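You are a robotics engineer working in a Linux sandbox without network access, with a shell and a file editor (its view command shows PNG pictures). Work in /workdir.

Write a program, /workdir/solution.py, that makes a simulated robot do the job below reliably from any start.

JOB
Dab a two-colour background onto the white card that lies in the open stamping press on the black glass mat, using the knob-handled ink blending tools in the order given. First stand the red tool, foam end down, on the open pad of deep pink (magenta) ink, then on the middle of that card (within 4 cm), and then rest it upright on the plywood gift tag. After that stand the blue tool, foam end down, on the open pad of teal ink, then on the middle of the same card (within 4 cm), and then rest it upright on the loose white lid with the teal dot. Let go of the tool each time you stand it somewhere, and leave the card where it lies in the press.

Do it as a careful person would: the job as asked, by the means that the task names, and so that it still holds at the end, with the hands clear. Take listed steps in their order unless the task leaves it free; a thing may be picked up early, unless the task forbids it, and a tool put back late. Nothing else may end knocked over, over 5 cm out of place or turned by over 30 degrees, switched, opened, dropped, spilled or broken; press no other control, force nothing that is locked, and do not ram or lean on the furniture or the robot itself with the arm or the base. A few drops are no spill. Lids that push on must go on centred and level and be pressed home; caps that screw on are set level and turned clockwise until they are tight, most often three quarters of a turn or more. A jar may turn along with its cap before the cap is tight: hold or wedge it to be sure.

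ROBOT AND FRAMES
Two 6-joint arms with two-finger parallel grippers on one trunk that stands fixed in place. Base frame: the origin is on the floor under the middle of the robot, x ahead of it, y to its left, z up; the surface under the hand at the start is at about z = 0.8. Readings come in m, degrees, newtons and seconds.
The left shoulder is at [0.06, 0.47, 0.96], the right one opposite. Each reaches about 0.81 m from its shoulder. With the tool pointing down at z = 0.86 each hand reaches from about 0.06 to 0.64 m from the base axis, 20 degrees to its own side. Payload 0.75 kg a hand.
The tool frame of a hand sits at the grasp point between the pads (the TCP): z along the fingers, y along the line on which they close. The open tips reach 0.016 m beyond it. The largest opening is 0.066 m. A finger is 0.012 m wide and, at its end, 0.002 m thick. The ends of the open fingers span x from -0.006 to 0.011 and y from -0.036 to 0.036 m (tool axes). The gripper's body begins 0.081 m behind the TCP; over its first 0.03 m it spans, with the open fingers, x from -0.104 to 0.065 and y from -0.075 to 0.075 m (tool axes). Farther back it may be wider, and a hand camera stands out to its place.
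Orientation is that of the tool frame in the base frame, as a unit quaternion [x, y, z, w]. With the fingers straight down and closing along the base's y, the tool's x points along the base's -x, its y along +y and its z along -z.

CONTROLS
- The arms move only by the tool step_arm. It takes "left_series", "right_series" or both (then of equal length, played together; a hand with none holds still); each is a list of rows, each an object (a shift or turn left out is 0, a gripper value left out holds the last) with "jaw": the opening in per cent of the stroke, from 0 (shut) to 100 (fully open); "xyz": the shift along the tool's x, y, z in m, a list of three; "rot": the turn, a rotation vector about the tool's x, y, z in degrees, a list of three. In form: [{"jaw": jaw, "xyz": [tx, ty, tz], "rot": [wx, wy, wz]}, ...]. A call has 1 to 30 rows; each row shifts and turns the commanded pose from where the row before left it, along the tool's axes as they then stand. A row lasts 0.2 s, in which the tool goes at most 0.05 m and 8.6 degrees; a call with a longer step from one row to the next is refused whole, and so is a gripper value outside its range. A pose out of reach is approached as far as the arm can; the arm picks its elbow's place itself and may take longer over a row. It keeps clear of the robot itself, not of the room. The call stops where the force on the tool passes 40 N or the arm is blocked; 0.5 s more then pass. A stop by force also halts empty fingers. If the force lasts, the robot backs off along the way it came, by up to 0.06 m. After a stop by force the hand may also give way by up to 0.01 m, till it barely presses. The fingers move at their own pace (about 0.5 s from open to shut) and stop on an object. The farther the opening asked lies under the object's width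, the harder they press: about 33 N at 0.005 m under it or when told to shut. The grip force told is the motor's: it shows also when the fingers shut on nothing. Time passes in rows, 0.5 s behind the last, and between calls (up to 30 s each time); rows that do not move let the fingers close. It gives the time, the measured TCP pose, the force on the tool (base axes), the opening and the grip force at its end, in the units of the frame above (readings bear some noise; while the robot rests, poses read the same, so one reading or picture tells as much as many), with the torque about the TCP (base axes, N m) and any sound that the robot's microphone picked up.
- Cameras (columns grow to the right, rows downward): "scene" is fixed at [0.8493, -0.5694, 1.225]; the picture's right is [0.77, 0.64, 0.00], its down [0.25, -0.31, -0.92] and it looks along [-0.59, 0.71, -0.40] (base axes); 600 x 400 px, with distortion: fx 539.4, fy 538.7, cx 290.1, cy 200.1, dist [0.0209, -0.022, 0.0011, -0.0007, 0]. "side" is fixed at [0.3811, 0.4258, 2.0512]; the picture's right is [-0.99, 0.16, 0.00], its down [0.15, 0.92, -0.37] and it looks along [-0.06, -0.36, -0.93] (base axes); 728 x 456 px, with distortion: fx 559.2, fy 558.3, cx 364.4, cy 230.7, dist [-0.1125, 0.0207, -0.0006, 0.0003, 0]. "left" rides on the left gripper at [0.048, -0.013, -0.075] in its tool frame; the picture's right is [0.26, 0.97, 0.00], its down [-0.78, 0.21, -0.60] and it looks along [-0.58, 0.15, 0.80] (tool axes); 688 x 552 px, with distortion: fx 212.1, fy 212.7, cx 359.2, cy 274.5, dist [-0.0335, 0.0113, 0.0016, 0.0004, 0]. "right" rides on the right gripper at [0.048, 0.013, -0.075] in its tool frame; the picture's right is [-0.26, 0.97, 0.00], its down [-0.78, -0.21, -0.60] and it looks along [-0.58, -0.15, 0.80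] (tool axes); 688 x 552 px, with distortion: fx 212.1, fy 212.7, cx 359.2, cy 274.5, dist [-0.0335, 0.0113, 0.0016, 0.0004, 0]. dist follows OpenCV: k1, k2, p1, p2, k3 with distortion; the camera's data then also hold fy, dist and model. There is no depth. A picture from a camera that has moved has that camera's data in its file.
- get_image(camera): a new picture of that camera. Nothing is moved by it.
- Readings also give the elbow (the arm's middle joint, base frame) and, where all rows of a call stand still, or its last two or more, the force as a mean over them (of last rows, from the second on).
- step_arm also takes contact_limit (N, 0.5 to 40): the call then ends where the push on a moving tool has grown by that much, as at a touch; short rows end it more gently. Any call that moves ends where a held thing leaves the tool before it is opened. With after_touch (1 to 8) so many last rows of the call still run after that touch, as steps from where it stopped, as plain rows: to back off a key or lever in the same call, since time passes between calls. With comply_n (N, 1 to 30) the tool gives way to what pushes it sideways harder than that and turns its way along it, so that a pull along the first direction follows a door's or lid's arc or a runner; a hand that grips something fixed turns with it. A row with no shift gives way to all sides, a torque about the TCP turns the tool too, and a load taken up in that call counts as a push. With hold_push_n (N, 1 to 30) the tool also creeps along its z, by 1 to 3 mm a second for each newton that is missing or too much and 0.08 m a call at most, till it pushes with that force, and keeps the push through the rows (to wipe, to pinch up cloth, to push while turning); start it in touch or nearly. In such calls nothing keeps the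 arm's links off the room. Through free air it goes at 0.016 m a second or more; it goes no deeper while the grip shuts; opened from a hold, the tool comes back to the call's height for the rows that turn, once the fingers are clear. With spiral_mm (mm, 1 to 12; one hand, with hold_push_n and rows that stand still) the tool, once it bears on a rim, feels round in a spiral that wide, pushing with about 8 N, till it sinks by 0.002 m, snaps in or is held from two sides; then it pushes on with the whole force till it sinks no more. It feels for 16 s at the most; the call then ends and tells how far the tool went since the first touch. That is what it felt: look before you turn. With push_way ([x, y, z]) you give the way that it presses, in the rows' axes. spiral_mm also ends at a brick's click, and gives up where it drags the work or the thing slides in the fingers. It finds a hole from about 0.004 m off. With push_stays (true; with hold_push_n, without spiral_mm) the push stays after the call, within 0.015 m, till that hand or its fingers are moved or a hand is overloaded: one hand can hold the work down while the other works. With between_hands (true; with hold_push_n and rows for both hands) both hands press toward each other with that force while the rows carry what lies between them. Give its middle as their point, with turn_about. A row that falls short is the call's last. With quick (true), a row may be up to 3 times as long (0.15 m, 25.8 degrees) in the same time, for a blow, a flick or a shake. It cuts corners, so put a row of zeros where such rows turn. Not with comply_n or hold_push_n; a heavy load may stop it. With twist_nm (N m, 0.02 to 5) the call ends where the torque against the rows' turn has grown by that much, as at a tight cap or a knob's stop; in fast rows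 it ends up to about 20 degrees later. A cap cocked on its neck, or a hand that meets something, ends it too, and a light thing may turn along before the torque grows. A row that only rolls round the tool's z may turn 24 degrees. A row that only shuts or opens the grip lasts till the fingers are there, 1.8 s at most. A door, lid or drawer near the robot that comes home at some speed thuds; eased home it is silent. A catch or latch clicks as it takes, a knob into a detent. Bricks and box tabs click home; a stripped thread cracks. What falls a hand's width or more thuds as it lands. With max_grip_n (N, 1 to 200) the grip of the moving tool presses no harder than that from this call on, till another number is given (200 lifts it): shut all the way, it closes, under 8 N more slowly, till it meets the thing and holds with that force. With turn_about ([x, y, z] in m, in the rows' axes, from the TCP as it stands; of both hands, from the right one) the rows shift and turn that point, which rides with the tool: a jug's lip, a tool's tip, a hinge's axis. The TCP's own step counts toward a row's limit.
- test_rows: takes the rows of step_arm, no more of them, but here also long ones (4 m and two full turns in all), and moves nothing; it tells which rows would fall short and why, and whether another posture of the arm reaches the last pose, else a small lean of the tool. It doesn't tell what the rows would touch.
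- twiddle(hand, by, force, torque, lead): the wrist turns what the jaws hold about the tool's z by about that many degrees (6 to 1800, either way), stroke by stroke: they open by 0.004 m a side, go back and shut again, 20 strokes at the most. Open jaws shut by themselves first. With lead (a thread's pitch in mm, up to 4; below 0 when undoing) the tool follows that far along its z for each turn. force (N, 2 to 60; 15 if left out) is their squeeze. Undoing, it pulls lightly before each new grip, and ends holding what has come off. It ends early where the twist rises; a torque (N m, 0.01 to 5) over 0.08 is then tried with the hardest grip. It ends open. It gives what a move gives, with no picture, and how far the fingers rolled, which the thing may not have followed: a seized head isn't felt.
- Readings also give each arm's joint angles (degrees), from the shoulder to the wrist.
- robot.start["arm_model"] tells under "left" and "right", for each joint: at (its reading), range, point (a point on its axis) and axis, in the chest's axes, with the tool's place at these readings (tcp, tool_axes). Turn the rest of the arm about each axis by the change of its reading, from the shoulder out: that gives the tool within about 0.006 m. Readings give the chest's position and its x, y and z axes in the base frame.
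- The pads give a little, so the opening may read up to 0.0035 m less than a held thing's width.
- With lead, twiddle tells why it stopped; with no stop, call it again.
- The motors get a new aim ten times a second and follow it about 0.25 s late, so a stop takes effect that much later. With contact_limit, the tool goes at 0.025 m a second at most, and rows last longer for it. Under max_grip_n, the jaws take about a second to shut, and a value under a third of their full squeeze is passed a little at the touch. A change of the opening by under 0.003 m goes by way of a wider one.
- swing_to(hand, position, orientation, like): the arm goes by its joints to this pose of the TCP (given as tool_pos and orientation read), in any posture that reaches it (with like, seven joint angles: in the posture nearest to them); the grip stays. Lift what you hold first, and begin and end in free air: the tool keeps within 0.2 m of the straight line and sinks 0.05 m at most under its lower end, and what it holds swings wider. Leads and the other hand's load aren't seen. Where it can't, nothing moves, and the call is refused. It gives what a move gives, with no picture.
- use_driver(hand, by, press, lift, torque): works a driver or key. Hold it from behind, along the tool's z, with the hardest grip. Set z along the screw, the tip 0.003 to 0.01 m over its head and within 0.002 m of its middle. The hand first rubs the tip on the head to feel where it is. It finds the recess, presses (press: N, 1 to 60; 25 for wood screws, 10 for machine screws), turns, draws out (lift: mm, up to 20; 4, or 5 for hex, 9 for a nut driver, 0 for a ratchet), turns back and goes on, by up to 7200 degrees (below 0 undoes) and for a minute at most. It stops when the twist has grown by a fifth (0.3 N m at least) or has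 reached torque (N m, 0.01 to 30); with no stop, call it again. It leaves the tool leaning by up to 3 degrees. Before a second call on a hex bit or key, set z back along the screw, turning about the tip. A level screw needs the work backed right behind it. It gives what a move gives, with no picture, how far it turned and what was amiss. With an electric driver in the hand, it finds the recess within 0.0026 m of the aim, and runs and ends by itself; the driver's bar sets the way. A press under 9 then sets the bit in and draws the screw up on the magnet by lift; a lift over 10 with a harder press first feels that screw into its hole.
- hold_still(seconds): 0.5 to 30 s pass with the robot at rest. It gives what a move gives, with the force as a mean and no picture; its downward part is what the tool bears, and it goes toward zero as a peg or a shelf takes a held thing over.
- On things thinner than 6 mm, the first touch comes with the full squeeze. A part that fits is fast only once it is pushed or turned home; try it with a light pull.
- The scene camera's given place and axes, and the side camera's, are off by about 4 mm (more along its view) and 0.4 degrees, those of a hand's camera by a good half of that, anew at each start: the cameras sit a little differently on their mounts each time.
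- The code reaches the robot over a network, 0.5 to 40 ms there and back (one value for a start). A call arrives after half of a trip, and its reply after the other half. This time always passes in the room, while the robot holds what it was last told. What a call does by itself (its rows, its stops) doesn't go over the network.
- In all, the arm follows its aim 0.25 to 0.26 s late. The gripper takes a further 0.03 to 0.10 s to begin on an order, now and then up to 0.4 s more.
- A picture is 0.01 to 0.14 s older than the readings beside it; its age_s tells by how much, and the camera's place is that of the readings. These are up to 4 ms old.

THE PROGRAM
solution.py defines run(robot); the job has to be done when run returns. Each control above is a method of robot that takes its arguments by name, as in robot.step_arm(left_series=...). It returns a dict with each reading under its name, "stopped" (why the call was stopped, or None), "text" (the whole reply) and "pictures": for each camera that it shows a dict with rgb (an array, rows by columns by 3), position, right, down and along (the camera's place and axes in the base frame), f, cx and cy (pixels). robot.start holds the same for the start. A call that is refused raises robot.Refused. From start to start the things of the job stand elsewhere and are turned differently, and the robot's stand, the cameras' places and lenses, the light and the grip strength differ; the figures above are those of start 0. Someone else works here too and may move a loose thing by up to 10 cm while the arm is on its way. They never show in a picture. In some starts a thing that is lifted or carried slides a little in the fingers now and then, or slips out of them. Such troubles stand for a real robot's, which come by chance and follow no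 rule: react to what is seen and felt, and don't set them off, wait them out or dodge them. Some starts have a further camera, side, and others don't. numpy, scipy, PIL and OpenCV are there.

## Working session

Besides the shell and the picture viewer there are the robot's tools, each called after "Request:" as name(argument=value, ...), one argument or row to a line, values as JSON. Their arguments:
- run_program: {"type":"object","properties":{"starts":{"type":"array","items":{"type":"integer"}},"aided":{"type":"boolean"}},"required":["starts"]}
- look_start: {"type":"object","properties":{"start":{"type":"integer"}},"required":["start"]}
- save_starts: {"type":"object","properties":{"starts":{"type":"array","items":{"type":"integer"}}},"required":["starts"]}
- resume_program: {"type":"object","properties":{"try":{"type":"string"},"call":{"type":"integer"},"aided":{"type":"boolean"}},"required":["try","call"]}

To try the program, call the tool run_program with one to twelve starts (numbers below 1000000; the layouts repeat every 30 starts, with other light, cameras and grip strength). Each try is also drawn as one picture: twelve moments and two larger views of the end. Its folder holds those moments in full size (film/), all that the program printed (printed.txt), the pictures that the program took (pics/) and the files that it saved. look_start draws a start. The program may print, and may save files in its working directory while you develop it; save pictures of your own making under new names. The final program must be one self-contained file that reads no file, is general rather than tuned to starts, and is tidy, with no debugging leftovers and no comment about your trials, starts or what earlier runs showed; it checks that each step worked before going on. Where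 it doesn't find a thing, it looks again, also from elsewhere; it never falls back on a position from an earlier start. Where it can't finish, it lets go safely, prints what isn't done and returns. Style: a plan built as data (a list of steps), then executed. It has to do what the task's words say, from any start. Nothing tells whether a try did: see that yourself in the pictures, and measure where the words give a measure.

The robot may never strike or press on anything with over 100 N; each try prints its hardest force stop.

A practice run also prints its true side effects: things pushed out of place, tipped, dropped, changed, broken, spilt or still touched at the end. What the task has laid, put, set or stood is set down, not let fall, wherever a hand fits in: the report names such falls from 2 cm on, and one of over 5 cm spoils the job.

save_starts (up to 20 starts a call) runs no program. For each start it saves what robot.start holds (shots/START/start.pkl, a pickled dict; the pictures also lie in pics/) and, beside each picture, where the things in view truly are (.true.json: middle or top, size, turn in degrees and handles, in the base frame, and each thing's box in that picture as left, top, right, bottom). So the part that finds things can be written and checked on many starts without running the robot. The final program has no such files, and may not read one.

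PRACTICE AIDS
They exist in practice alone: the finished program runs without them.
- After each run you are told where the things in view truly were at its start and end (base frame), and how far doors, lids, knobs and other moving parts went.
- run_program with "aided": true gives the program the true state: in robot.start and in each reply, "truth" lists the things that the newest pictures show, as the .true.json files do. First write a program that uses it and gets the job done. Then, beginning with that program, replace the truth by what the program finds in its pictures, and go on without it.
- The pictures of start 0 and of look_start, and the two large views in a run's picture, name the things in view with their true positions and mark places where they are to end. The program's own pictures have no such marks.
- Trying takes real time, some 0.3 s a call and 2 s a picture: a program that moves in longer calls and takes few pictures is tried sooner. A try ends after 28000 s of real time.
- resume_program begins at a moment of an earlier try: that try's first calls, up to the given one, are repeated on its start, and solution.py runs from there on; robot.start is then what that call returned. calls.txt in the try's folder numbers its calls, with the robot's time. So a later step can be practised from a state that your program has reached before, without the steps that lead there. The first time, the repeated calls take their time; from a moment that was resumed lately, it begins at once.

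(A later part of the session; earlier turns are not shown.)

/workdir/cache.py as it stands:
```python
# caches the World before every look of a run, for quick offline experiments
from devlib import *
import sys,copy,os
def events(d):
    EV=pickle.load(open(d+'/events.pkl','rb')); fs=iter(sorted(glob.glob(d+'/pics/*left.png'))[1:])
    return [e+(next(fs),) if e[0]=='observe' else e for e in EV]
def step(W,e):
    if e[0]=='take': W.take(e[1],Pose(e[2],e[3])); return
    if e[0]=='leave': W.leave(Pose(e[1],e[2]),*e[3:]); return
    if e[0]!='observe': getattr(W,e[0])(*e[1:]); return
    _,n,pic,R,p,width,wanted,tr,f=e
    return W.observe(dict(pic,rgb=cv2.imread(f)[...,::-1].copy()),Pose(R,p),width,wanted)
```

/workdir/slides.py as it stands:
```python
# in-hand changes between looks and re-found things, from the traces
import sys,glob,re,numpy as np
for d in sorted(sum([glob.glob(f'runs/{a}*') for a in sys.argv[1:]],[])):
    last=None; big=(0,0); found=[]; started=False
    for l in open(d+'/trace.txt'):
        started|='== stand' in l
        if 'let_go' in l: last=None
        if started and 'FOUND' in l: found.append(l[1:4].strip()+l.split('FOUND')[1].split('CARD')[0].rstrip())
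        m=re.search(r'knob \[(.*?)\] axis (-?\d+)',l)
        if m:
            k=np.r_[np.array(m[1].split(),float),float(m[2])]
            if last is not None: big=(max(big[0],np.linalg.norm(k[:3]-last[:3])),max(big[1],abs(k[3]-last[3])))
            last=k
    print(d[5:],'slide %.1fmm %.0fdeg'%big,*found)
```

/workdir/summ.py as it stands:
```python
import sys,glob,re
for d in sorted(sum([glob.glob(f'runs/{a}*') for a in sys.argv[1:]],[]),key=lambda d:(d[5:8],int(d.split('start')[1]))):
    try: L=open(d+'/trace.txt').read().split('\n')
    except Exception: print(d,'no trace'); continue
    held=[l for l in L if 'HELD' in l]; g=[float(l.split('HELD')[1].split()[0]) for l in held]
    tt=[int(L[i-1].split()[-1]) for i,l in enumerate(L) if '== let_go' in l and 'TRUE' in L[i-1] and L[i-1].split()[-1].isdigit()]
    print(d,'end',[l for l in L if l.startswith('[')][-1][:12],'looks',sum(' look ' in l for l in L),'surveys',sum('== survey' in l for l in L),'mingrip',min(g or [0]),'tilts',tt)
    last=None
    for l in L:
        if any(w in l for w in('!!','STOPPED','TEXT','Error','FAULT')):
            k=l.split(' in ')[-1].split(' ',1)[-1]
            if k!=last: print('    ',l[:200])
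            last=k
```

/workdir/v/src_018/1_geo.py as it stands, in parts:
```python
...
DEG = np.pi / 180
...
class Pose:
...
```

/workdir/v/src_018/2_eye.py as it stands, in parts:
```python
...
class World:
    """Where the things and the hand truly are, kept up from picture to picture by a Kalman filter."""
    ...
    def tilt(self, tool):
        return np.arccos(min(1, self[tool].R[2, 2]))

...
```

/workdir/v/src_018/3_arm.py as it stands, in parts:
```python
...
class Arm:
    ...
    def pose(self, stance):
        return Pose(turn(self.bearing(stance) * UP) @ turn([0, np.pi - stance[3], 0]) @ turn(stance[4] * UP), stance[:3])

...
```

Request:
run_program(
  starts=[41,73,136,259,512,1187,4444,90210,345678,777001],
)

```text
start 41: the program ran to its end; ended at 162 s after 127 calls; force stops 0; side effects: none; picture: runs/018_start41/film.png
truly, at the start (base frame, m): ink blending tool middle [0.465, 0.19, 0.835], turned -49.0 degrees; pink ink pad middle [0.422, 0.058, 0.809], turned 84.0 degrees; card panel middle [0.667, 0.234, 0.81], its own corners [[0.596, 0.287, 0.81], [0.598, 0.178, 0.81], [0.739, 0.181, 0.81], [0.737, 0.29, 0.81]], 100% lying open; plywood gift tag middle [0.423, -0.042, 0.801], turned 128.0 degrees; ink blending tool middle [0.325, 0.273, 0.835], turned 49.0 degrees; teal ink pad middle [0.284, 0.17, 0.809], turned 72.0 degrees; teal ink pad lid middle [0.3, -0.03, 0.806], turned -90.0 degrees; grey ink pad lid middle [0.529, -0.022, 0.82], turned 2.0 degrees; grey ink pad middle [0.529, -0.022, 0.814], turned 2.0 degrees; lilac ink pad middle [0.659, 0.396, 0.814], turned -105.0 degrees; background stamp middle [0.67, -0.013, 0.817], turned -89.0 degrees; masking tape strip middle [0.642, 0.126, 0.813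], turned -90.0 degrees; stamping press middle [0.698, 0.21, 0.812], turned -90.0 degrees; scrap paper sheet middle [0.698, 0.212, 0.809], its own corners [[0.589, 0.294, 0.809], [0.59, 0.129, 0.809], [0.807, 0.13, 0.809], [0.806, 0.296, 0.809]], 100% lying open; stamping press lid middle [0.699, 0.004, 0.812], turned to 181.0 degrees (shut 0.0, open 181.0); foam pad middle [0.699, -0.005, 0.807], its own corners [[0.586, 0.073, 0.807], [0.594, -0.093, 0.806], [0.812, -0.082, 0.807], [0.804, 0.083, 0.807]], 100% lying open
truly, at the end (base frame, m): ink blending tool middle [0.424, -0.043, 0.838], turned -50.0 degrees; pink ink pad middle [0.422, 0.058, 0.809], turned 84.0 degrees; card panel middle [0.667, 0.234, 0.81], its own corners [[0.596, 0.287, 0.81], [0.598, 0.178, 0.81], [0.739, 0.181, 0.81], [0.737, 0.29, 0.81]], 100% lying open; plywood gift tag middle [0.423, -0.042, 0.801], turned 128.0 degrees; ink blending tool middle [0.301, -0.031, 0.848], turned 19.0 degrees; teal ink pad middle [0.284, 0.17, 0.809], turned 72.0 degrees; teal ink pad lid middle [0.3, -0.03, 0.806], turned -90.0 degrees; grey ink pad lid middle [0.529, -0.022, 0.82], turned 2.0 degrees; grey ink pad middle [0.529, -0.022, 0.814], turned 2.0 degrees; cleaning cloth middle [0.405, -0.624, 0.803], its own corners [[0.296, -0.527, 0.803], [0.305, -0.722, 0.803], [0.502, -0.714, 0.806], [0.493, -0.52, 0.803]], 100% lying open; masking tape strip middle [0.642, 0.126, 0.813], turned -90.0 degrees; scrap paper sheet middle [0.698, 0.213, 0.809], its own corners [[0.589, 0.295, 0.809], [0.59, 0.129, 0.809], [0.807, 0.13, 0.809], [0.806, 0.296, 0.809]], 100% lying open; stamping press middle [0.698, 0.21, 0.812], turned -90.0 degrees; glass craft mat middle [0.708, 0.157, 0.802], turned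 -90.0 degrees; background stamp middle [0.67, -0.013, 0.817], turned -89.0 degrees; lilac ink pad middle [0.659, 0.396, 0.814], turned -105.0 degrees
truly, parts that move: stamping press lid turns from 0 (shut) to 181 (open) degrees: 181 at the start, 181 to 181 on the way, 181 at the end

start 73: the program ran to its end; ended at 179 s after 137 calls; force stops 0; side effects: none; picture: runs/018_start73/film.png
truly, at the start (base frame, m): ink blending tool middle [0.454, 0.208, 0.835], turned 148.0 degrees; pink ink pad middle [0.425, 0.108, 0.809], turned 124.0 degrees; card panel middle [0.667, 0.234, 0.81], its own corners [[0.596, 0.286, 0.81], [0.598, 0.177, 0.81], [0.739, 0.181, 0.81], [0.737, 0.29, 0.81]], 100% lying open; plywood gift tag middle [0.423, -0.093, 0.801], turned 10.0 degrees; ink blending tool middle [0.285, 0.27, 0.835], turned -99.0 degrees; teal ink pad middle [0.275, 0.167, 0.809], turned -63.0 degrees; teal ink pad lid middle [0.3, -0.03, 0.806], turned -90.0 degrees; grey ink pad lid middle [0.529, -0.022, 0.82], turned 2.0 degrees; grey ink pad middle [0.529, -0.022, 0.814], turned 2.0 degrees; background stamp middle [0.67, -0.014, 0.817], turned -89.0 degrees; masking tape strip middle [0.642, 0.126, 0.813], turned -90.0 degrees; lilac ink pad middle [0.659, 0.396, 0.814], turned -105.0 degrees; stamping press lid middle [0.699, 0.004, 0.812], turned to 181.0 degrees (shut 0.0, open 181.0); foam pad middle [0.699, -0.005, 0.807], its own corners [[0.586, 0.073, 0.807], [0.594, -0.093, 0.806], [0.812, -0.083, 0.807], [0.804, 0.083, 0.807]], 100% lying open; stamping press middle [0.698, 0.21, 0.812], turned -90.0 degrees; scrap paper sheet middle [0.698, 0.212, 0.809], its own corners [[0.589, 0.294, 0.809], [0.59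, 0.129, 0.809], [0.807, 0.13, 0.809], [0.806, 0.295, 0.809]], 100% lying open
truly, at the end (base frame, m): ink blending tool middle [0.423, -0.093, 0.838], turned 127.0 degrees; pink ink pad middle [0.425, 0.108, 0.809], turned 124.0 degrees; card panel middle [0.668, 0.233, 0.81], its own corners [[0.596, 0.286, 0.81], [0.598, 0.177, 0.81], [0.739, 0.18, 0.81], [0.737, 0.289, 0.81]], 100% lying open; plywood gift tag middle [0.423, -0.093, 0.801], turned 10.0 degrees; ink blending tool middle [0.301, -0.031, 0.848], turned -97.0 degrees; teal ink pad middle [0.275, 0.167, 0.809], turned -63.0 degrees; teal ink pad lid middle [0.3, -0.03, 0.806], turned -90.0 degrees; grey ink pad lid middle [0.529, -0.022, 0.82], turned 2.0 degrees; grey ink pad middle [0.529, -0.022, 0.814], turned 2.0 degrees; cleaning cloth middle [0.405, -0.624, 0.803], its own corners [[0.296, -0.527, 0.803], [0.305, -0.722, 0.803], [0.501, -0.714, 0.806], [0.493, -0.52, 0.803]], 100% lying open; masking tape strip middle [0.642, 0.126, 0.813], turned -90.0 degrees; scrap paper sheet middle [0.698, 0.212, 0.809], its own corners [[0.589, 0.294, 0.809], [0.59, 0.128, 0.809], [0.807, 0.129, 0.809], [0.806, 0.295, 0.809]], 100% lying open; stamping press middle [0.698, 0.21, 0.812], turned -90.0 degrees; glass craft mat middle [0.708, 0.156, 0.802], turned -90.0 degrees; background stamp middle [0.67, -0.014, 0.817], turned -89.0 degrees; lilac ink pad middle [0.659, 0.396, 0.814], turned -105.0 degrees
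truly, parts that move: stamping press lid turns from 0 (shut) to 181 (open) degrees: 181 at the start, 181 to 181 on the way, 181 at the end

start 136: the program ran to its end; ended at 174 s after 132 calls; force stops 0; side effects: none; picture: runs/018_start136/film.png
truly, at the start (base frame, m): ink blending tool middle [0.471, 0.173, 0.835], turned -86.0 degrees; pink ink pad middle [0.412, 0.051, 0.809], turned -2.0 degrees; card panel middle [0.667, 0.184, 0.81], its own corners [[0.596, 0.237, 0.81], [0.598, 0.128, 0.81], [0.739, 0.131, 0.81], [0.737, 0.24, 0.81]], 100% lying open; plywood gift tag middle [0.427, -0.121, 0.801], turned 30.0 degrees; ink blending tool middle [0.307, 0.25, 0.835], turned 99.0 degrees; teal ink pad middle [0.308, 0.098, 0.809], turned 174.0 degrees; teal ink pad lid middle [0.3, -0.08, 0.806], turned -90.0 degrees; grey ink pad lid middle [0.529, -0.072, 0.82], turned 2.0 degrees; grey ink pad middle [0.529, -0.072, 0.814], turned 2.0 degrees; lilac ink pad middle [0.659, 0.346, 0.814], turned -105.0 degrees; masking tape strip middle [0.642, 0.076, 0.813], turned -90.0 degrees; background stamp middle [0.67, -0.063, 0.817], turned -89.0 degrees; stamping press middle [0.698, 0.16, 0.812], turned -90.0 degrees; scrap paper sheet middle [0.698, 0.162, 0.809], its own corners [[0.589, 0.244, 0.809], [0.59, 0.079, 0.809], [0.807, 0.08, 0.809], [0.806, 0.246, 0.809]], 100% lying open; stamping press lid middle [0.699, -0.046, 0.812], turned to 181.0 degrees (shut 0.0, open 181.0); foam pad middle [0.699, -0.055, 0.807], its own corners [[0.586, 0.023, 0.807], [0.594, -0.143, 0.806], [0.812, -0.132, 0.807], [0.804, 0.033, 0.807]], 100% lying open
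truly, at the end (base frame, m): ink blending tool middle [0.427, -0.123, 0.838], turned -112.0 degrees; pink ink pad middle [0.412, 0.051, 0.809], turned -2.0 degrees; card panel middle [0.668, 0.184, 0.81], its own corners [[0.596, 0.237, 0.81], [0.599, 0.128, 0.81], [0.74, 0.132, 0.81], [0.737, 0.24, 0.81]], 100% lying open; plywood gift tag middle [0.427, -0.121, 0.801], turned 30.0 degrees; ink blending tool middle [0.301, -0.081, 0.848], turned 70.0 degrees; teal ink pad middle [0.304, 0.102, 0.809], turned 173.0 degrees; teal ink pad lid middle [0.3, -0.08, 0.806], turned -90.0 degrees; grey ink pad lid middle [0.529, -0.072, 0.82], turned 2.0 degrees; cleaning cloth middle [0.405, -0.674, 0.803], its own corners [[0.296, -0.577, 0.803], [0.305, -0.772, 0.803], [0.502, -0.764, 0.806], [0.493, -0.57, 0.803]], 100% lying open; grey ink pad middle [0.529, -0.072, 0.814], turned 2.0 degrees; masking tape strip middle [0.642, 0.076, 0.813], turned -90.0 degrees; stamping press middle [0.698, 0.16, 0.812], turned -90.0 degrees; scrap paper sheet middle [0.699, 0.163, 0.809], its own corners [[0.589, 0.245, 0.809], [0.59, 0.079, 0.809], [0.808, 0.081, 0.809], [0.807, 0.246, 0.809]], 100% lying open; lilac ink pad middle [0.659, 0.346, 0.814], turned -105.0 degrees; glass craft mat middle [0.708, 0.107, 0.802], turned -90.0 degrees
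truly, parts that move: stamping press lid turns from 0 (shut) to 181 (open) degrees: 181 at the start, 181 to 181 on the way, 181 at the end

start 259: the program ran to its end; ended at 178 s after 134 calls; force stops 0; side effects: none; picture: runs/018_start259/film.png
truly, at the start (base frame, m): ink blending tool middle [0.451, 0.176, 0.835], turned 67.0 degrees; pink ink pad middle [0.403, 0.077, 0.809], turned 177.0 degrees; card panel middle [0.667, 0.184, 0.81], its own corners [[0.596, 0.237, 0.81], [0.598, 0.128, 0.81], [0.739, 0.131, 0.81], [0.737, 0.24, 0.81]], 100% lying open; plywood gift tag middle [0.431, -0.105, 0.801], turned 85.0 degrees; ink blending tool middle [0.356, 0.213, 0.835], turned 41.0 degrees; teal ink pad middle [0.277, 0.061, 0.809], turned -55.0 degrees; teal ink pad lid middle [0.3, -0.08, 0.806], turned -90.0 degrees; grey ink pad lid middle [0.529, -0.072, 0.82], turned 2.0 degrees; grey ink pad middle [0.529, -0.072, 0.814], turned 2.0 degrees; background stamp middle [0.67, -0.063, 0.817], turned -89.0 degrees; masking tape strip middle [0.642, 0.076, 0.813], turned -90.0 degrees; stamping press lid middle [0.699, -0.046, 0.812], turned to 181.0 degrees (shut 0.0, open 181.0); foam pad middle [0.699, -0.055, 0.807], its own corners [[0.586, 0.023, 0.807], [0.594, -0.143, 0.806], [0.812, -0.132, 0.807], [0.804, 0.033, 0.807]], 100% lying open; lilac ink pad middle [0.659, 0.346, 0.814], turned -105.0 degrees; stamping press middle [0.698, 0.16, 0.812], turned -90.0 degrees; scrap paper sheet middle [0.698, 0.162, 0.809], its own corners [[0.589, 0.244, 0.809], [0.59, 0.079, 0.809], [0.807, 0.08, 0.809], [0.806, 0.246, 0.809]], 100% lying open
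truly, at the end (base frame, m): ink blending tool middle [0.431, -0.106, 0.838], turned 17.0 degrees; pink ink pad middle [0.403, 0.077, 0.809], turned 177.0 degrees; card panel middle [0.667, 0.184, 0.81], its own corners [[0.595, 0.237, 0.81], [0.598, 0.128, 0.81], [0.739, 0.132, 0.81], [0.736, 0.241, 0.81]], 100% lying open; plywood gift tag middle [0.431, -0.105, 0.801], turned 85.0 degrees; ink blending tool middle [0.3, -0.082, 0.848], turned 33.0 degrees; teal ink pad middle [0.277, 0.061, 0.809], turned -55.0 degrees; teal ink pad lid middle [0.3, -0.08, 0.806], turned -90.0 degrees; grey ink pad lid middle [0.529, -0.072, 0.82], turned 2.0 degrees; cleaning cloth middle [0.405, -0.674, 0.803], its own corners [[0.296, -0.577, 0.803], [0.305, -0.772, 0.803], [0.502, -0.764, 0.806], [0.493, -0.57, 0.803]], 100% lying open; grey ink pad middle [0.529, -0.072, 0.814], turned 2.0 degrees; masking tape strip middle [0.642, 0.076, 0.813], turned -90.0 degrees; scrap paper sheet middle [0.698, 0.163, 0.809], its own corners [[0.588, 0.245, 0.809], [0.589, 0.079, 0.809], [0.807, 0.08, 0.809], [0.806, 0.246, 0.809]], 100% lying open; stamping press middle [0.698, 0.16, 0.812], turned -90.0 degrees; lilac ink pad middle [0.659, 0.346, 0.814], turned -105.0 degrees; glass craft mat middle [0.708, 0.106, 0.802], turned -90.0 degrees
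truly, parts that move: stamping press lid turns from 0 (shut) to 181 (open) degrees: 181 at the start, 181 to 181 on the way, 181 at the end

start 512: the program ran to its end; ended at 178 s after 133 calls; force stops 0; side effects: none; picture: runs/018_start512/film.png
truly, at the start (base frame, m): ink blending tool middle [0.457, 0.155, 0.835], turned -66.0 degrees; pink ink pad middle [0.417, 0.046, 0.809], turned 28.0 degrees; card panel middle [0.667, 0.184, 0.81], its own corners [[0.596, 0.237, 0.81], [0.598, 0.128, 0.81], [0.739, 0.131, 0.81], [0.737, 0.24, 0.81]], 100% lying open; plywood gift tag middle [0.401, -0.217, 0.801], turned 119.0 degrees; ink blending tool middle [0.303, 0.242, 0.835], turned -11.0 degrees; teal ink pad middle [0.284, 0.084, 0.809], turned -93.0 degrees; teal ink pad lid middle [0.3, -0.08, 0.806], turned -90.0 degrees; lilac ink pad middle [0.659, 0.346, 0.814], turned -105.0 degrees; masking tape strip middle [0.642, 0.076, 0.813], turned -90.0 degrees; grey ink pad lid middle [0.529, -0.072, 0.82], turned 2.0 degrees; stamping press middle [0.698, 0.16, 0.812], turned -90.0 degrees; scrap paper sheet middle [0.698, 0.162, 0.809], its own corners [[0.589, 0.244, 0.809], [0.59, 0.079, 0.809], [0.807, 0.08, 0.809], [0.806, 0.246, 0.809]], 100% lying open; grey ink pad middle [0.529, -0.072, 0.814], turned 2.0 degrees; glass craft mat middle [0.708, 0.106, 0.802], turned -90.0 degrees; lilac ink pad lid middle [0.778, 0.355, 0.811], turned -91.0 degrees
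truly, at the end (base frame, m): ink blending tool middle [0.401, -0.217, 0.838], turned -66.0 degrees; pink ink pad middle [0.417, 0.046, 0.809], turned 28.0 degrees; card panel middle [0.668, 0.184, 0.81], its own corners [[0.596, 0.237, 0.81], [0.598, 0.128, 0.81], [0.739, 0.131, 0.81], [0.737, 0.24, 0.81]], 100% lying open; plywood gift tag middle [0.401, -0.217, 0.801], turned 119.0 degrees; ink blending tool middle [0.302, -0.08, 0.848], turned -21.0 degrees; teal ink pad middle [0.284, 0.084, 0.809], turned -93.0 degrees; teal ink pad lid middle [0.3, -0.08, 0.806], turned -90.0 degrees; grey ink pad lid middle [0.529, -0.072, 0.82], turned 2.0 degrees; cleaning cloth middle [0.405, -0.674, 0.803], its own corners [[0.296, -0.577, 0.803], [0.305, -0.772, 0.803], [0.502, -0.764, 0.806], [0.493, -0.57, 0.803]], 100% lying open; grey ink pad middle [0.529, -0.072, 0.814], turned 2.0 degrees; masking tape strip middle [0.642, 0.076, 0.813], turned -90.0 degrees; stamping press middle [0.698, 0.16, 0.812], turned -90.0 degrees; scrap paper sheet middle [0.698, 0.163, 0.809], its own corners [[0.589, 0.245, 0.809], [0.59, 0.079, 0.809], [0.807, 0.08, 0.809], [0.806, 0.246, 0.809]], 100% lying open; lilac ink pad middle [0.659, 0.346, 0.814], turned -105.0 degrees; glass craft mat middle [0.708, 0.107, 0.802], turned -90.0 degrees
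truly, parts that move: stamping press lid turns from 0 (shut) to 181 (open) degrees: 181 at the start, 181 to 181 on the way, 181 at the end; tools drawer slides from 0 (shut) to 340 (open) mm: 0 at the start, 0 to 0 on the way, 0 at the end

start 1187: the program ran to its end; ended at 170 s after 131 calls; force stops 0; side effects: none; picture: runs/018_start1187/film.png
truly, at the start (base frame, m): ink blending tool middle [0.454, 0.228, 0.835], turned -89.0 degrees; pink ink pad middle [0.434, 0.025, 0.809], turned -173.0 degrees; card panel middle [0.667, 0.184, 0.81], its own corners [[0.596, 0.236, 0.81], [0.598, 0.127, 0.81], [0.739, 0.131, 0.81], [0.737, 0.24, 0.81]], 100% lying open; plywood gift tag middle [0.431, -0.11, 0.801], turned -60.0 degrees; ink blending tool middle [0.342, 0.242, 0.835], turned 177.0 degrees; teal ink pad middle [0.278, 0.083, 0.809], turned 126.0 degrees; teal ink pad lid middle [0.3, -0.08, 0.806], turned -90.0 degrees; grey ink pad lid middle [0.529, -0.072, 0.82], turned 2.0 degrees; grey ink pad middle [0.529, -0.072, 0.814], turned 2.0 degrees; lilac ink pad middle [0.659, 0.346, 0.814], turned -105.0 degrees; background stamp middle [0.67, -0.064, 0.817], turned -89.0 degrees; masking tape strip middle [0.642, 0.076, 0.813], turned -90.0 degrees; stamping press lid middle [0.699, -0.046, 0.812], turned to 181.0 degrees (shut 0.0, open 181.0); foam pad middle [0.699, -0.055, 0.807], its own corners [[0.586, 0.023, 0.807], [0.594, -0.143, 0.806], [0.812, -0.133, 0.807], [0.804, 0.033, 0.807]], 100% lying open; stamping press middle [0.698, 0.16, 0.812], turned -90.0 degrees; scrap paper sheet middle [0.698, 0.162, 0.809], its own corners [[0.589, 0.244, 0.809], [0.59, 0.079, 0.809], [0.807, 0.08, 0.809], [0.806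, 0.245, 0.809]], 100% lying open
truly, at the end (base frame, m): ink blending tool middle [0.431, -0.113, 0.838], turned -122.0 degrees; pink ink pad middle [0.433, 0.025, 0.809], turned -173.0 degrees; card panel middle [0.668, 0.184, 0.81], its own corners [[0.596, 0.237, 0.81], [0.598, 0.128, 0.81], [0.739, 0.131, 0.81], [0.737, 0.24, 0.81]], 100% lying open; plywood gift tag middle [0.431, -0.11, 0.801], turned -60.0 degrees; ink blending tool middle [0.301, -0.081, 0.848], turned 144.0 degrees; teal ink pad middle [0.278, 0.083, 0.809], turned 126.0 degrees; teal ink pad lid middle [0.3, -0.08, 0.806], turned -90.0 degrees; cleaning cloth middle [0.405, -0.674, 0.803], its own corners [[0.296, -0.577, 0.803], [0.305, -0.772, 0.803], [0.501, -0.764, 0.806], [0.493, -0.57, 0.803]], 100% lying open; grey ink pad lid middle [0.529, -0.072, 0.82], turned 2.0 degrees; masking tape strip middle [0.642, 0.076, 0.813], turned -90.0 degrees; grey ink pad middle [0.529, -0.072, 0.814], turned 2.0 degrees; stamping press middle [0.698, 0.16, 0.812], turned -90.0 degrees; scrap paper sheet middle [0.698, 0.163, 0.809], its own corners [[0.589, 0.245, 0.809], [0.59, 0.079, 0.809], [0.807, 0.08, 0.809], [0.806, 0.246, 0.809]], 100% lying open; lilac ink pad middle [0.659, 0.346, 0.814], turned -105.0 degrees; glass craft mat middle [0.708, 0.106, 0.802], turned -90.0 degrees
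truly, parts that move: stamping press lid turns from 0 (shut) to 181 (open) degrees: 181 at the start, 181 to 181 on the way, 181 at the end

start 4444: the program ran to its end; ended at 164 s after 127 calls; force stops 0; side effects: none; picture: runs/018_start4444/film.png
truly, at the start (base frame, m): ink blending tool middle [0.455, 0.194, 0.835], turned 94.0 degrees; pink ink pad middle [0.441, 0.099, 0.809], turned -5.0 degrees; card panel middle [0.667, 0.184, 0.81], its own corners [[0.596, 0.237, 0.81], [0.598, 0.128, 0.81], [0.739, 0.131, 0.81], [0.737, 0.24, 0.81]], 100% lying open; plywood gift tag middle [0.447, -0.058, 0.801], turned -92.0 degrees; ink blending tool middle [0.33, 0.258, 0.835], turned 28.0 degrees; teal ink pad middle [0.276, 0.055, 0.809], turned 70.0 degrees; teal ink pad lid middle [0.3, -0.08, 0.806], turned -90.0 degrees; grey ink pad lid middle [0.529, -0.072, 0.82], turned 2.0 degrees; grey ink pad middle [0.529, -0.072, 0.814], turned 2.0 degrees; lilac ink pad middle [0.659, 0.346, 0.814], turned -105.0 degrees; background stamp middle [0.67, -0.063, 0.817], turned -89.0 degrees; masking tape strip middle [0.642, 0.076, 0.813], turned -90.0 degrees; stamping press middle [0.698, 0.16, 0.812], turned -90.0 degrees; scrap paper sheet middle [0.698, 0.162, 0.809], its own corners [[0.589, 0.244, 0.809], [0.59, 0.079, 0.809], [0.807, 0.08, 0.809], [0.806, 0.246, 0.809]], 100% lying open; stamping press lid middle [0.699, -0.046, 0.812], turned to 181.0 degrees (shut 0.0, open 181.0); foam pad middle [0.699, -0.055, 0.807], its own corners [[0.586, 0.023, 0.807], [0.594, -0.143, 0.806], [0.812, -0.132, 0.807], [0.804, 0.033, 0.807]], 100% lying open
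truly, at the end (base frame, m): ink blending tool middle [0.448, -0.061, 0.838], turned 108.0 degrees; pink ink pad middle [0.441, 0.099, 0.809], turned -5.0 degrees; card panel middle [0.668, 0.184, 0.81], its own corners [[0.596, 0.237, 0.81], [0.598, 0.128, 0.81], [0.739, 0.131, 0.81], [0.737, 0.24, 0.81]], 100% lying open; plywood gift tag middle [0.447, -0.058, 0.801], turned -92.0 degrees; ink blending tool middle [0.303, -0.08, 0.848], turned 24.0 degrees; teal ink pad middle [0.276, 0.055, 0.809], turned 70.0 degrees; teal ink pad lid middle [0.3, -0.08, 0.806], turned -90.0 degrees; grey ink pad lid middle [0.529, -0.072, 0.82], turned 2.0 degrees; cleaning cloth middle [0.405, -0.674, 0.803], its own corners [[0.296, -0.577, 0.803], [0.305, -0.772, 0.803], [0.502, -0.764, 0.806], [0.493, -0.57, 0.803]], 100% lying open; grey ink pad middle [0.529, -0.072, 0.814], turned 2.0 degrees; masking tape strip middle [0.642, 0.076, 0.813], turned -90.0 degrees; stamping press middle [0.698, 0.16, 0.812], turned -90.0 degrees; scrap paper sheet middle [0.698, 0.163, 0.809], its own corners [[0.589, 0.245, 0.809], [0.59, 0.079, 0.809], [0.807, 0.08, 0.809], [0.806, 0.246, 0.809]], 100% lying open; lilac ink pad middle [0.659, 0.346, 0.814], turned -105.0 degrees; glass craft mat middle [0.708, 0.107, 0.802], turned -90.0 degrees
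truly, parts that move: stamping press lid turns from 0 (shut) to 181 (open) degrees: 181 at the start, 181 to 181 on the way, 181 at the end

start 90210: the program ran to its end; ended at 178 s after 131 calls; force stops 0; side effects: none; picture: runs/018_start90210/film.png
truly, at the start (base frame, m): ink blending tool middle [0.433, 0.147, 0.835], turned 112.0 degrees; pink ink pad middle [0.392, 0.031, 0.809], turned -28.0 degrees; card panel middle [0.667, 0.134, 0.81], its own corners [[0.596, 0.186, 0.81], [0.598, 0.077, 0.81], [0.739, 0.081, 0.81], [0.737, 0.19, 0.81]], 100% lying open; plywood gift tag middle [0.422, -0.164, 0.801], turned 147.0 degrees; ink blending tool middle [0.284, 0.142, 0.835], turned 135.0 degrees; teal ink pad middle [0.277, 0.029, 0.809], turned -173.0 degrees; teal ink pad lid middle [0.3, -0.13, 0.806], turned -90.0 degrees; grey ink pad lid middle [0.529, -0.122, 0.82], turned 2.0 degrees; grey ink pad middle [0.529, -0.122, 0.814], turned 2.0 degrees; background stamp middle [0.67, -0.114, 0.817], turned -89.0 degrees; masking tape strip middle [0.642, 0.026, 0.813], turned -90.0 degrees; lilac ink pad middle [0.659, 0.296, 0.814], turned -105.0 degrees; stamping press lid middle [0.699, -0.096, 0.812], turned to 181.0 degrees (shut 0.0, open 181.0); foam pad middle [0.699, -0.105, 0.807], its own corners [[0.586, -0.027, 0.807], [0.594, -0.193, 0.806], [0.812, -0.183, 0.807], [0.804, -0.017, 0.807]], 100% lying open; stamping press middle [0.698, 0.11, 0.812], turned -90.0 degrees; scrap paper sheet middle [0.698, 0.112, 0.809], its own corners [[0.589, 0.194, 0.809], [0.59, 0.029, 0.809], [0.807, 0.03, 0.809], [0.806, 0.195, 0.809]], 100% lying open
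truly, at the end (base frame, m): ink blending tool middle [0.422, -0.167, 0.838], turned 105.0 degrees; pink ink pad middle [0.392, 0.031, 0.809], turned -28.0 degrees; card panel middle [0.667, 0.133, 0.81], its own corners [[0.595, 0.186, 0.81], [0.598, 0.077, 0.81], [0.739, 0.08, 0.81], [0.736, 0.189, 0.81]], 100% lying open; plywood gift tag middle [0.422, -0.164, 0.801], turned 147.0 degrees; ink blending tool middle [0.3, -0.132, 0.848], turned 124.0 degrees; teal ink pad middle [0.276, 0.029, 0.809], turned -173.0 degrees; teal ink pad lid middle [0.3, -0.13, 0.806], turned -90.0 degrees; masking tape strip middle [0.642, 0.026, 0.813], turned -90.0 degrees; cleaning cloth middle [0.405, -0.724, 0.803], its own corners [[0.296, -0.627, 0.803], [0.305, -0.822, 0.803], [0.501, -0.814, 0.806], [0.493, -0.62, 0.803]], 100% lying open; grey ink pad lid middle [0.529, -0.122, 0.82], turned 2.0 degrees; grey ink pad middle [0.529, -0.122, 0.814], turned 2.0 degrees; lilac ink pad middle [0.659, 0.296, 0.814], turned -105.0 degrees; scrap paper sheet middle [0.698, 0.111, 0.809], its own corners [[0.588, 0.193, 0.809], [0.589, 0.028, 0.809], [0.807, 0.029, 0.809], [0.806, 0.195, 0.809]], 100% lying open; stamping press middle [0.698, 0.11, 0.812], turned -90.0 degrees; glass craft mat middle [0.708, 0.056, 0.802], turned -90.0 degrees
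truly, parts that move: stamping press lid turns from 0 (shut) to 181 (open) degrees: 181 at the start, 181 to 181 on the way, 181 at the end

start 345678: the program ran to its end; ended at 188 s after 135 calls; force stops 0; side effects: none; picture: runs/018_start345678/film.png
truly, at the start (base frame, m): ink blending tool middle [0.475, 0.16, 0.835], turned -88.0 degrees; pink ink pad middle [0.481, -0.041, 0.809], turned 3.0 degrees; card panel middle [0.717, 0.184, 0.81], its own corners [[0.646, 0.236, 0.81], [0.648, 0.127, 0.81], [0.789, 0.131, 0.81], [0.787, 0.24, 0.81]], 100% lying open; plywood gift tag middle [0.404, -0.202, 0.801], turned 63.0 degrees; ink blending tool middle [0.359, 0.217, 0.835], turned -83.0 degrees; teal ink pad middle [0.356, 0.111, 0.809], turned 175.0 degrees; teal ink pad lid middle [0.35, -0.08, 0.806], turned -90.0 degrees; grey ink pad lid middle [0.579, -0.072, 0.82], turned 2.0 degrees; grey ink pad middle [0.579, -0.072, 0.814], turned 2.0 degrees; masking tape strip middle [0.692, 0.076, 0.813], turned -90.0 degrees; lilac ink pad middle [0.709, 0.346, 0.814], turned -105.0 degrees; stamping press middle [0.748, 0.16, 0.812], turned -90.0 degrees; scrap paper sheet middle [0.748, 0.162, 0.809], its own corners [[0.639, 0.244, 0.809], [0.64, 0.079, 0.809], [0.857, 0.08, 0.809], [0.856, 0.245, 0.809]], 100% lying open; background stamp middle [0.72, -0.064, 0.817], turned -89.0 degrees; glass craft mat middle [0.758, 0.106, 0.802], turned -90.0 degrees
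truly, at the end (base frame, m): ink blending tool middle [0.406, -0.204, 0.838], turned -108.0 degrees; pink ink pad middle [0.481, -0.041, 0.809], turned 3.0 degrees; card panel middle [0.717, 0.184, 0.81], its own corners [[0.645, 0.237, 0.81], [0.648, 0.128, 0.81], [0.789, 0.131, 0.81], [0.786, 0.24, 0.81]], 100% lying open; plywood gift tag middle [0.404, -0.202, 0.801], turned 63.0 degrees; ink blending tool middle [0.351, -0.081, 0.848], turned -96.0 degrees; teal ink pad middle [0.356, 0.111, 0.809], turned 175.0 degrees; teal ink pad lid middle [0.35, -0.08, 0.806], turned -90.0 degrees; cleaning cloth middle [0.455, -0.674, 0.803], its own corners [[0.346, -0.577, 0.803], [0.355, -0.772, 0.803], [0.551, -0.764, 0.806], [0.543, -0.57, 0.803]], 100% lying open; grey ink pad lid middle [0.579, -0.072, 0.82], turned 2.0 degrees; grey ink pad middle [0.579, -0.072, 0.814], turned 2.0 degrees; masking tape strip middle [0.692, 0.076, 0.813], turned -90.0 degrees
truly, parts that move: stamping press lid turns from 0 (shut) to 181 (open) degrees: 181 at the start, 181 to 181 on the way, 181 at the end; tools drawer slides from 0 (shut) to 340 (open) mm: 0 at the start, 0 to 0 on the way, 0 at the end

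start 777001: the program ran to its end; ended at 173 s after 130 calls; force stops 0; side effects: none; picture: runs/018_start777001/film.png
truly, at the start (base frame, m): ink blending tool middle [0.45, 0.249, 0.835], turned 31.0 degrees; pink ink pad middle [0.456, 0.141, 0.809], turned -168.0 degrees; card panel middle [0.717, 0.234, 0.81], its own corners [[0.646, 0.286, 0.81], [0.648, 0.177, 0.81], [0.789, 0.181, 0.81], [0.787, 0.29, 0.81]], 100% lying open; plywood gift tag middle [0.465, -0.006, 0.801], turned 26.0 degrees; ink blending tool middle [0.357, 0.275, 0.835], turned 61.0 degrees; teal ink pad middle [0.333, 0.119, 0.809], turned -82.0 degrees; teal ink pad lid middle [0.35, -0.03, 0.806], turned -90.0 degrees; grey ink pad lid middle [0.579, -0.022, 0.82], turned 2.0 degrees; grey ink pad middle [0.579, -0.022, 0.814], turned 2.0 degrees; lilac ink pad middle [0.709, 0.396, 0.814], turned -105.0 degrees; masking tape strip middle [0.692, 0.126, 0.813], turned -90.0 degrees; background stamp middle [0.72, -0.014, 0.817], turned -89.0 degrees; stamping press lid middle [0.749, 0.004, 0.812], turned to 181.0 degrees (shut 0.0, open 181.0); foam pad middle [0.749, -0.005, 0.807], its own corners [[0.636, 0.073, 0.807], [0.644, -0.093, 0.806], [0.862, -0.083, 0.807], [0.854, 0.083, 0.807]], 100% lying open; stamping press middle [0.748, 0.21, 0.812], turned -90.0 degrees; scrap paper sheet middle [0.748, 0.212, 0.809], its own corners [[0.639, 0.294, 0.809], [0.64, 0.129, 0.809], [0.857, 0.13, 0.809], [0.856, 0.295, 0.809]], 100% lying open
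truly, at the end (base frame, m): ink blending tool middle [0.466, -0.007, 0.838], turned -6.0 degrees; pink ink pad middle [0.456, 0.141, 0.809], turned -168.0 degrees; card panel middle [0.717, 0.234, 0.81], its own corners [[0.646, 0.287, 0.81], [0.648, 0.178, 0.81], [0.789, 0.181, 0.81], [0.787, 0.29, 0.81]], 100% lying open; plywood gift tag middle [0.465, -0.006, 0.801], turned 26.0 degrees; ink blending tool middle [0.35, -0.032, 0.848], turned 25.0 degrees; teal ink pad middle [0.333, 0.119, 0.809], turned -82.0 degrees; teal ink pad lid middle [0.35, -0.03, 0.806], turned -90.0 degrees; grey ink pad lid middle [0.579, -0.022, 0.82], turned 2.0 degrees; grey ink pad middle [0.579, -0.022, 0.814], turned 2.0 degrees; cleaning cloth middle [0.455, -0.624, 0.803], its own corners [[0.346, -0.527, 0.803], [0.355, -0.722, 0.803], [0.551, -0.714, 0.806], [0.543, -0.52, 0.803]], 100% lying open; masking tape strip middle [0.692, 0.126, 0.813], turned -90.0 degrees
truly, parts that move: stamping press lid turns from 0 (shut) to 181 (open) degrees: 181 at the start, 181 to 181 on the way, 181 at the end
```

```bash
cd /workdir; cp solution.py v/good_018.py; rm -rf v/src_018; cp -r src v/src_018; python summ.py 018 | cut -c1-150; python slides.py 018; for d in runs/018*; do echo -n "${d#runs/018_} "; grep "HELD" $d/trace.txt | grep -o "CARD.*" | tail -1; done
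```

```text
runs/018_start41 end [127 162.3]  looks 52 surveys 3 mingrip 0.89 tilts []
runs/018_start73 end [137 179.1]  looks 56 surveys 3 mingrip 0.89 tilts []
runs/018_start136 end [132 173.9]  looks 54 surveys 3 mingrip 0.92 tilts []
runs/018_start259 end [134 178.3]  looks 55 surveys 3 mingrip 0.9 tilts []
runs/018_start512 end [133 178.1]  looks 55 surveys 3 mingrip 0.91 tilts []
runs/018_start1187 end [131 170.0]  looks 54 surveys 3 mingrip 0.86 tilts []
runs/018_start4444 end [127 164.3]  looks 53 surveys 3 mingrip 0.83 tilts []
runs/018_start90210 end [131 178.3]  looks 54 surveys 3 mingrip 0.81 tilts []
runs/018_start345678 end [135 187.6]  looks 55 surveys 3 mingrip 0.89 tilts []
runs/018_start777001 end [130 173.5]  looks 53 surveys 3 mingrip 0.86 tilts []
018_start1187 slide 1.6mm 2deg 119 red tool 122 red tool 126 red tool
018_start136 slide 1.6mm 3deg 119 red tool 129 red tool
018_start259 slide 1.1mm 3deg
018_start345678 slide 1.3mm 2deg 87 red tool 124 red tool 130 red tool
018_start41 slide 1.4mm 2deg
018_start4444 slide 2.4mm 1deg 84 red tool 119 red tool
018_start512 slide 1.1mm 1deg
018_start73 slide 1.2mm 2deg
018_start777001 slide 1.6mm 1deg 86 red tool 93 red tool 123 red tool
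018_start90210 slide 2.2mm 1deg 72 red tool 109 red tool 128 red tool
start1187 CARD [-30.9  21. ]
start136 CARD [-30.1  20. ]
start259 CARD [-30.1  19. ]
start345678 CARD [-32.  20.]
start41 CARD [-30.5  21. ]
start4444 CARD [-30.9  20.8]
start512 CARD [-31.   20.7]
start73 CARD [-29.9  20. ]
start777001 CARD [-31.  21.]
start90210 CARD [-31.   18.8]
```

```bash
cd /workdir; grep -n "== stand blue tool teal" -A32 runs/018_start136/trace.txt | cut -c1-175 | sed 's/^[0-9]*-//' | tail -24; cat > t11.py <<'E'
from cache import *
for d in sys.argv[1:]:
    E=events(d); W=World(Pose(E[0][3],E[0][4])); out=[]
    for e in E:
        b=W.belief.poses.get('red tool'); s=step(W,e)
        if e[0]=='observe' and b is not None and 'red tool' in W.found: out.append('%d: %.0fmm tilt %.0f fit %.2f d %.2f'%(e[1],1000*np.linalg.norm(W['red tool'].p-b.p),W.tilt('red tool')/DEG,W.found['red tool'].fits,np.linalg.norm(W['red tool'].p-W.view.pose.p)))
    print(d[9:],out)
E
OMP_NUM_THREADS=1 python t11.py runs/018_start{1187,136,345678,777001,90210}
```

```text
[ 75  99.7] go [0.311, 0.247, 0.88] [29.4  2.2] err [-0.3 -0.8 -0.9] [-0.2 -0.1] e 130 F [-0.7, 1.7, -11.7] w 0.0193
[ 76  99.7] look [-0.8  0.2  1.6] [-4.7 -3.7  0.1] teal*0.98/0.6 lid*1.00/0.4 card*0.91/0.2 HELD 0.99 knob [ 3.   0.1 -3.1] axis 29 tilt [-0.3  0.1] footz 0.8217  CARD [-30
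[ 76  99.7] == hover teal pad
[ 77 102.5] go [0.301, 0.115, 0.91] [28.7  2.1] err [-0.3  1.  -0. ] [-0.2  0. ] e 108 F [-7.2, 11.8, -2.6] w 0.0193
[ 78 102.5] look [-1.   0.3  1. ] [-3.   0.8  0.7] pink*0.88/0.4 teal*0.94/0.8 lid*1.00/0.5 card*1.00/0.5 HELD 1.00 knob [ 2.7 -0.1 -3.6] axis 30 tilt [ 0.4 -0.8] footz 0.8
[ 79 104.2] go [0.311, 0.094, 0.888] [29.4  2.2] err [0.4 0.4 1.1] [-0.1  0. ] e 105 F [2.0, -1.3, 6.3] w 0.0193
[ 80 104.2] look [-0.9  0.3  1. ] [-3.2  0.6  1.4] pink*0.87/0.5 teal*1.00/0.8 lid*1.00/0.5 card*1.00/0.5 HELD 0.99 knob [ 3.8  0.2 -3.9] axis 29 tilt [-0.4  1. ] footz 0.8
[ 81 106.0] go [0.312, 0.093, 0.879] [28.2  3.1] err [-0.7 -0.2 -0.7] [ 0.3 -0.4] e 105 F [-6.4, 12.0, 1.2] w 0.0193
[ 82 107.7] go [0.312, 0.093, 0.87] [28.2  3.1] err [-0.4 -1.7  2.6] [0.5 0.1] e 105 F [-0.5, -2.4, 12.1] w 0.0193
[ 83 109.2] go [0.312, 0.093, 0.866] [28.2  3.1] err [ 1.3 -2.2  6. ] [0.9 0.6] e 105 F [2.3, -1.9, 10.5] w 0.0191
[ 84 109.2] look [-0.7  0.5  1.2] [-3.1 -0.1  1.9] pink*0.77/0.4 teal*0.99/0.8 lid*1.00/0.3 card*1.00/0.3 red *0.89/0.3 HELD 0.97 knob [ 3.2 -0.3 -5.2] axis 31 tilt [ 1.2 
[ 84 109.2] == let_go
[ 85 112.4] jaws (42, 60, 100) 0.0658 0.0
[ 86 114.7] go [0.293, 0.118, 0.941] [29.2  3.4] err [1.9 0.1 1.3] [0.2 0.1] e 107 F [7.8, -11.9, -1.8] w 0.0658
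[ 86 114.7] lag [-0.   0.4 -0.1  0.5  0.1 -0.   0.2  0.2 -0.3  0.3]
[ 87 114.7] look [-0.7  0.2  1.1] [-2.6 -1.1  1. ] pink*0.90/1.0 teal*0.85/1.0 lid*1.00/0.7 card*1.00/0.6 red *0.82/1.0 blue*0.91/1.0 tag*0.81/1.0   CARD [-30.7  19.8]
[ 87 114.7] == stand blue tool card
[ 87 114.7] == pick_up blue tool card
[ 88 116.7] go [0.28, 0.138, 0.939] [37.  1.] err [-0.7  1.5  0.2] [-0.4  0.1] e 118 F [8.1, -12.1, -0.3] w 0.0658
[ 89 116.7] look [-0.8  0.3  1.1] [-2.4 -0.9  1.1] pink*0.81/1.0 teal*0.87/1.0 lid*1.00/0.8 card*1.00/0.6 red *0.82/1.0 blue*0.98/1.0 tag*0.76/1.0   CARD [-30.7  19.8]
[ 90 118.9] go [0.298, 0.11, 0.896] [37.   1.3] err [ 0.2 -0.9  1.6] [0.2 0.3] e 115 F [-5.4, 10.5, 1.7] w 0.0658
[ 91 118.9] look [-0.8  0.5  1.2] [-2.3 -0.9  1.8] pink*0.70/0.9 teal*0.85/1.0 lid*1.00/0.7 card*0.98/0.6 red *0.78/1.0 blue*0.96/1.0 tag*0.80/1.0   CARD [-30.7  19.8]
[ 92 120.8] go [0.306, 0.097, 0.875] [37.1  1.4] err [ 0.6 -0.8 -0.8] [0.1 0.1] e 113 F [-7.9, 10.4, 3.6] w 0.0658
[ 93 120.8] look [-0.8  0.7  1.3] [-2.2 -0.8  2.4] pink*0.60/0.8 teal*0.86/1.0 lid*1.00/0.6 card*0.97/0.4 red *0.79/1.0 blue*0.93/1.0 tag:0.36/1.0   CARD [-30.6  19.9]
start1187 []
start136 ['117: 12mm tilt 87 fit 0.98 d 0.27', '129: 9mm tilt 0 fit 0.96 d 0.40']
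start345678 ['124: 131mm tilt 94 fit 0.90 d 0.41', '130: 130mm tilt 0 fit 1.00 d 0.42']
start777001 ['86: 109mm tilt 87 fit 0.77 d 0.45', '93: 184mm tilt 95 fit 0.78 d 0.47', '123: 217mm tilt 0 fit 0.76 d 0.25']
start90210 ['72: 24mm tilt 0 fit 0.94 d 0.40', '109: 859mm tilt 95 fit 0.79 d 0.51']
```

```bash
cd /workdir; python - <<'E'
import cv2,numpy as np
L=[('777001',86),('777001',93),('345678',124),('90210',109),('136',119),('345678',87)]
ims=[]
for s,n in L:
    im=cv2.imread(f'runs/018_start{s}/ov_{n:03d}.jpg'); cv2.putText(im,f'{s} {n}',(5,330),0,.7,(255,255,255),2); ims.append(im)
cv2.imwrite('v/a.png',np.vstack([np.hstack(ims[k:k+2]) for k in (0,2,4)]))
E
for a in "777001 8[46]" "345678 12[24]" "90210 10[79]"; do set -- $a; grep -E "^\[ ?$2 .*look" runs/018_start$1/trace.txt | grep -o "red [*:][0-9./]*" | tr '\n' ' '; echo; done
```

```text
red *0.79/1.0 red *0.83/1.0 
red *0.90/1.0 
red *0.80/0.8 
```

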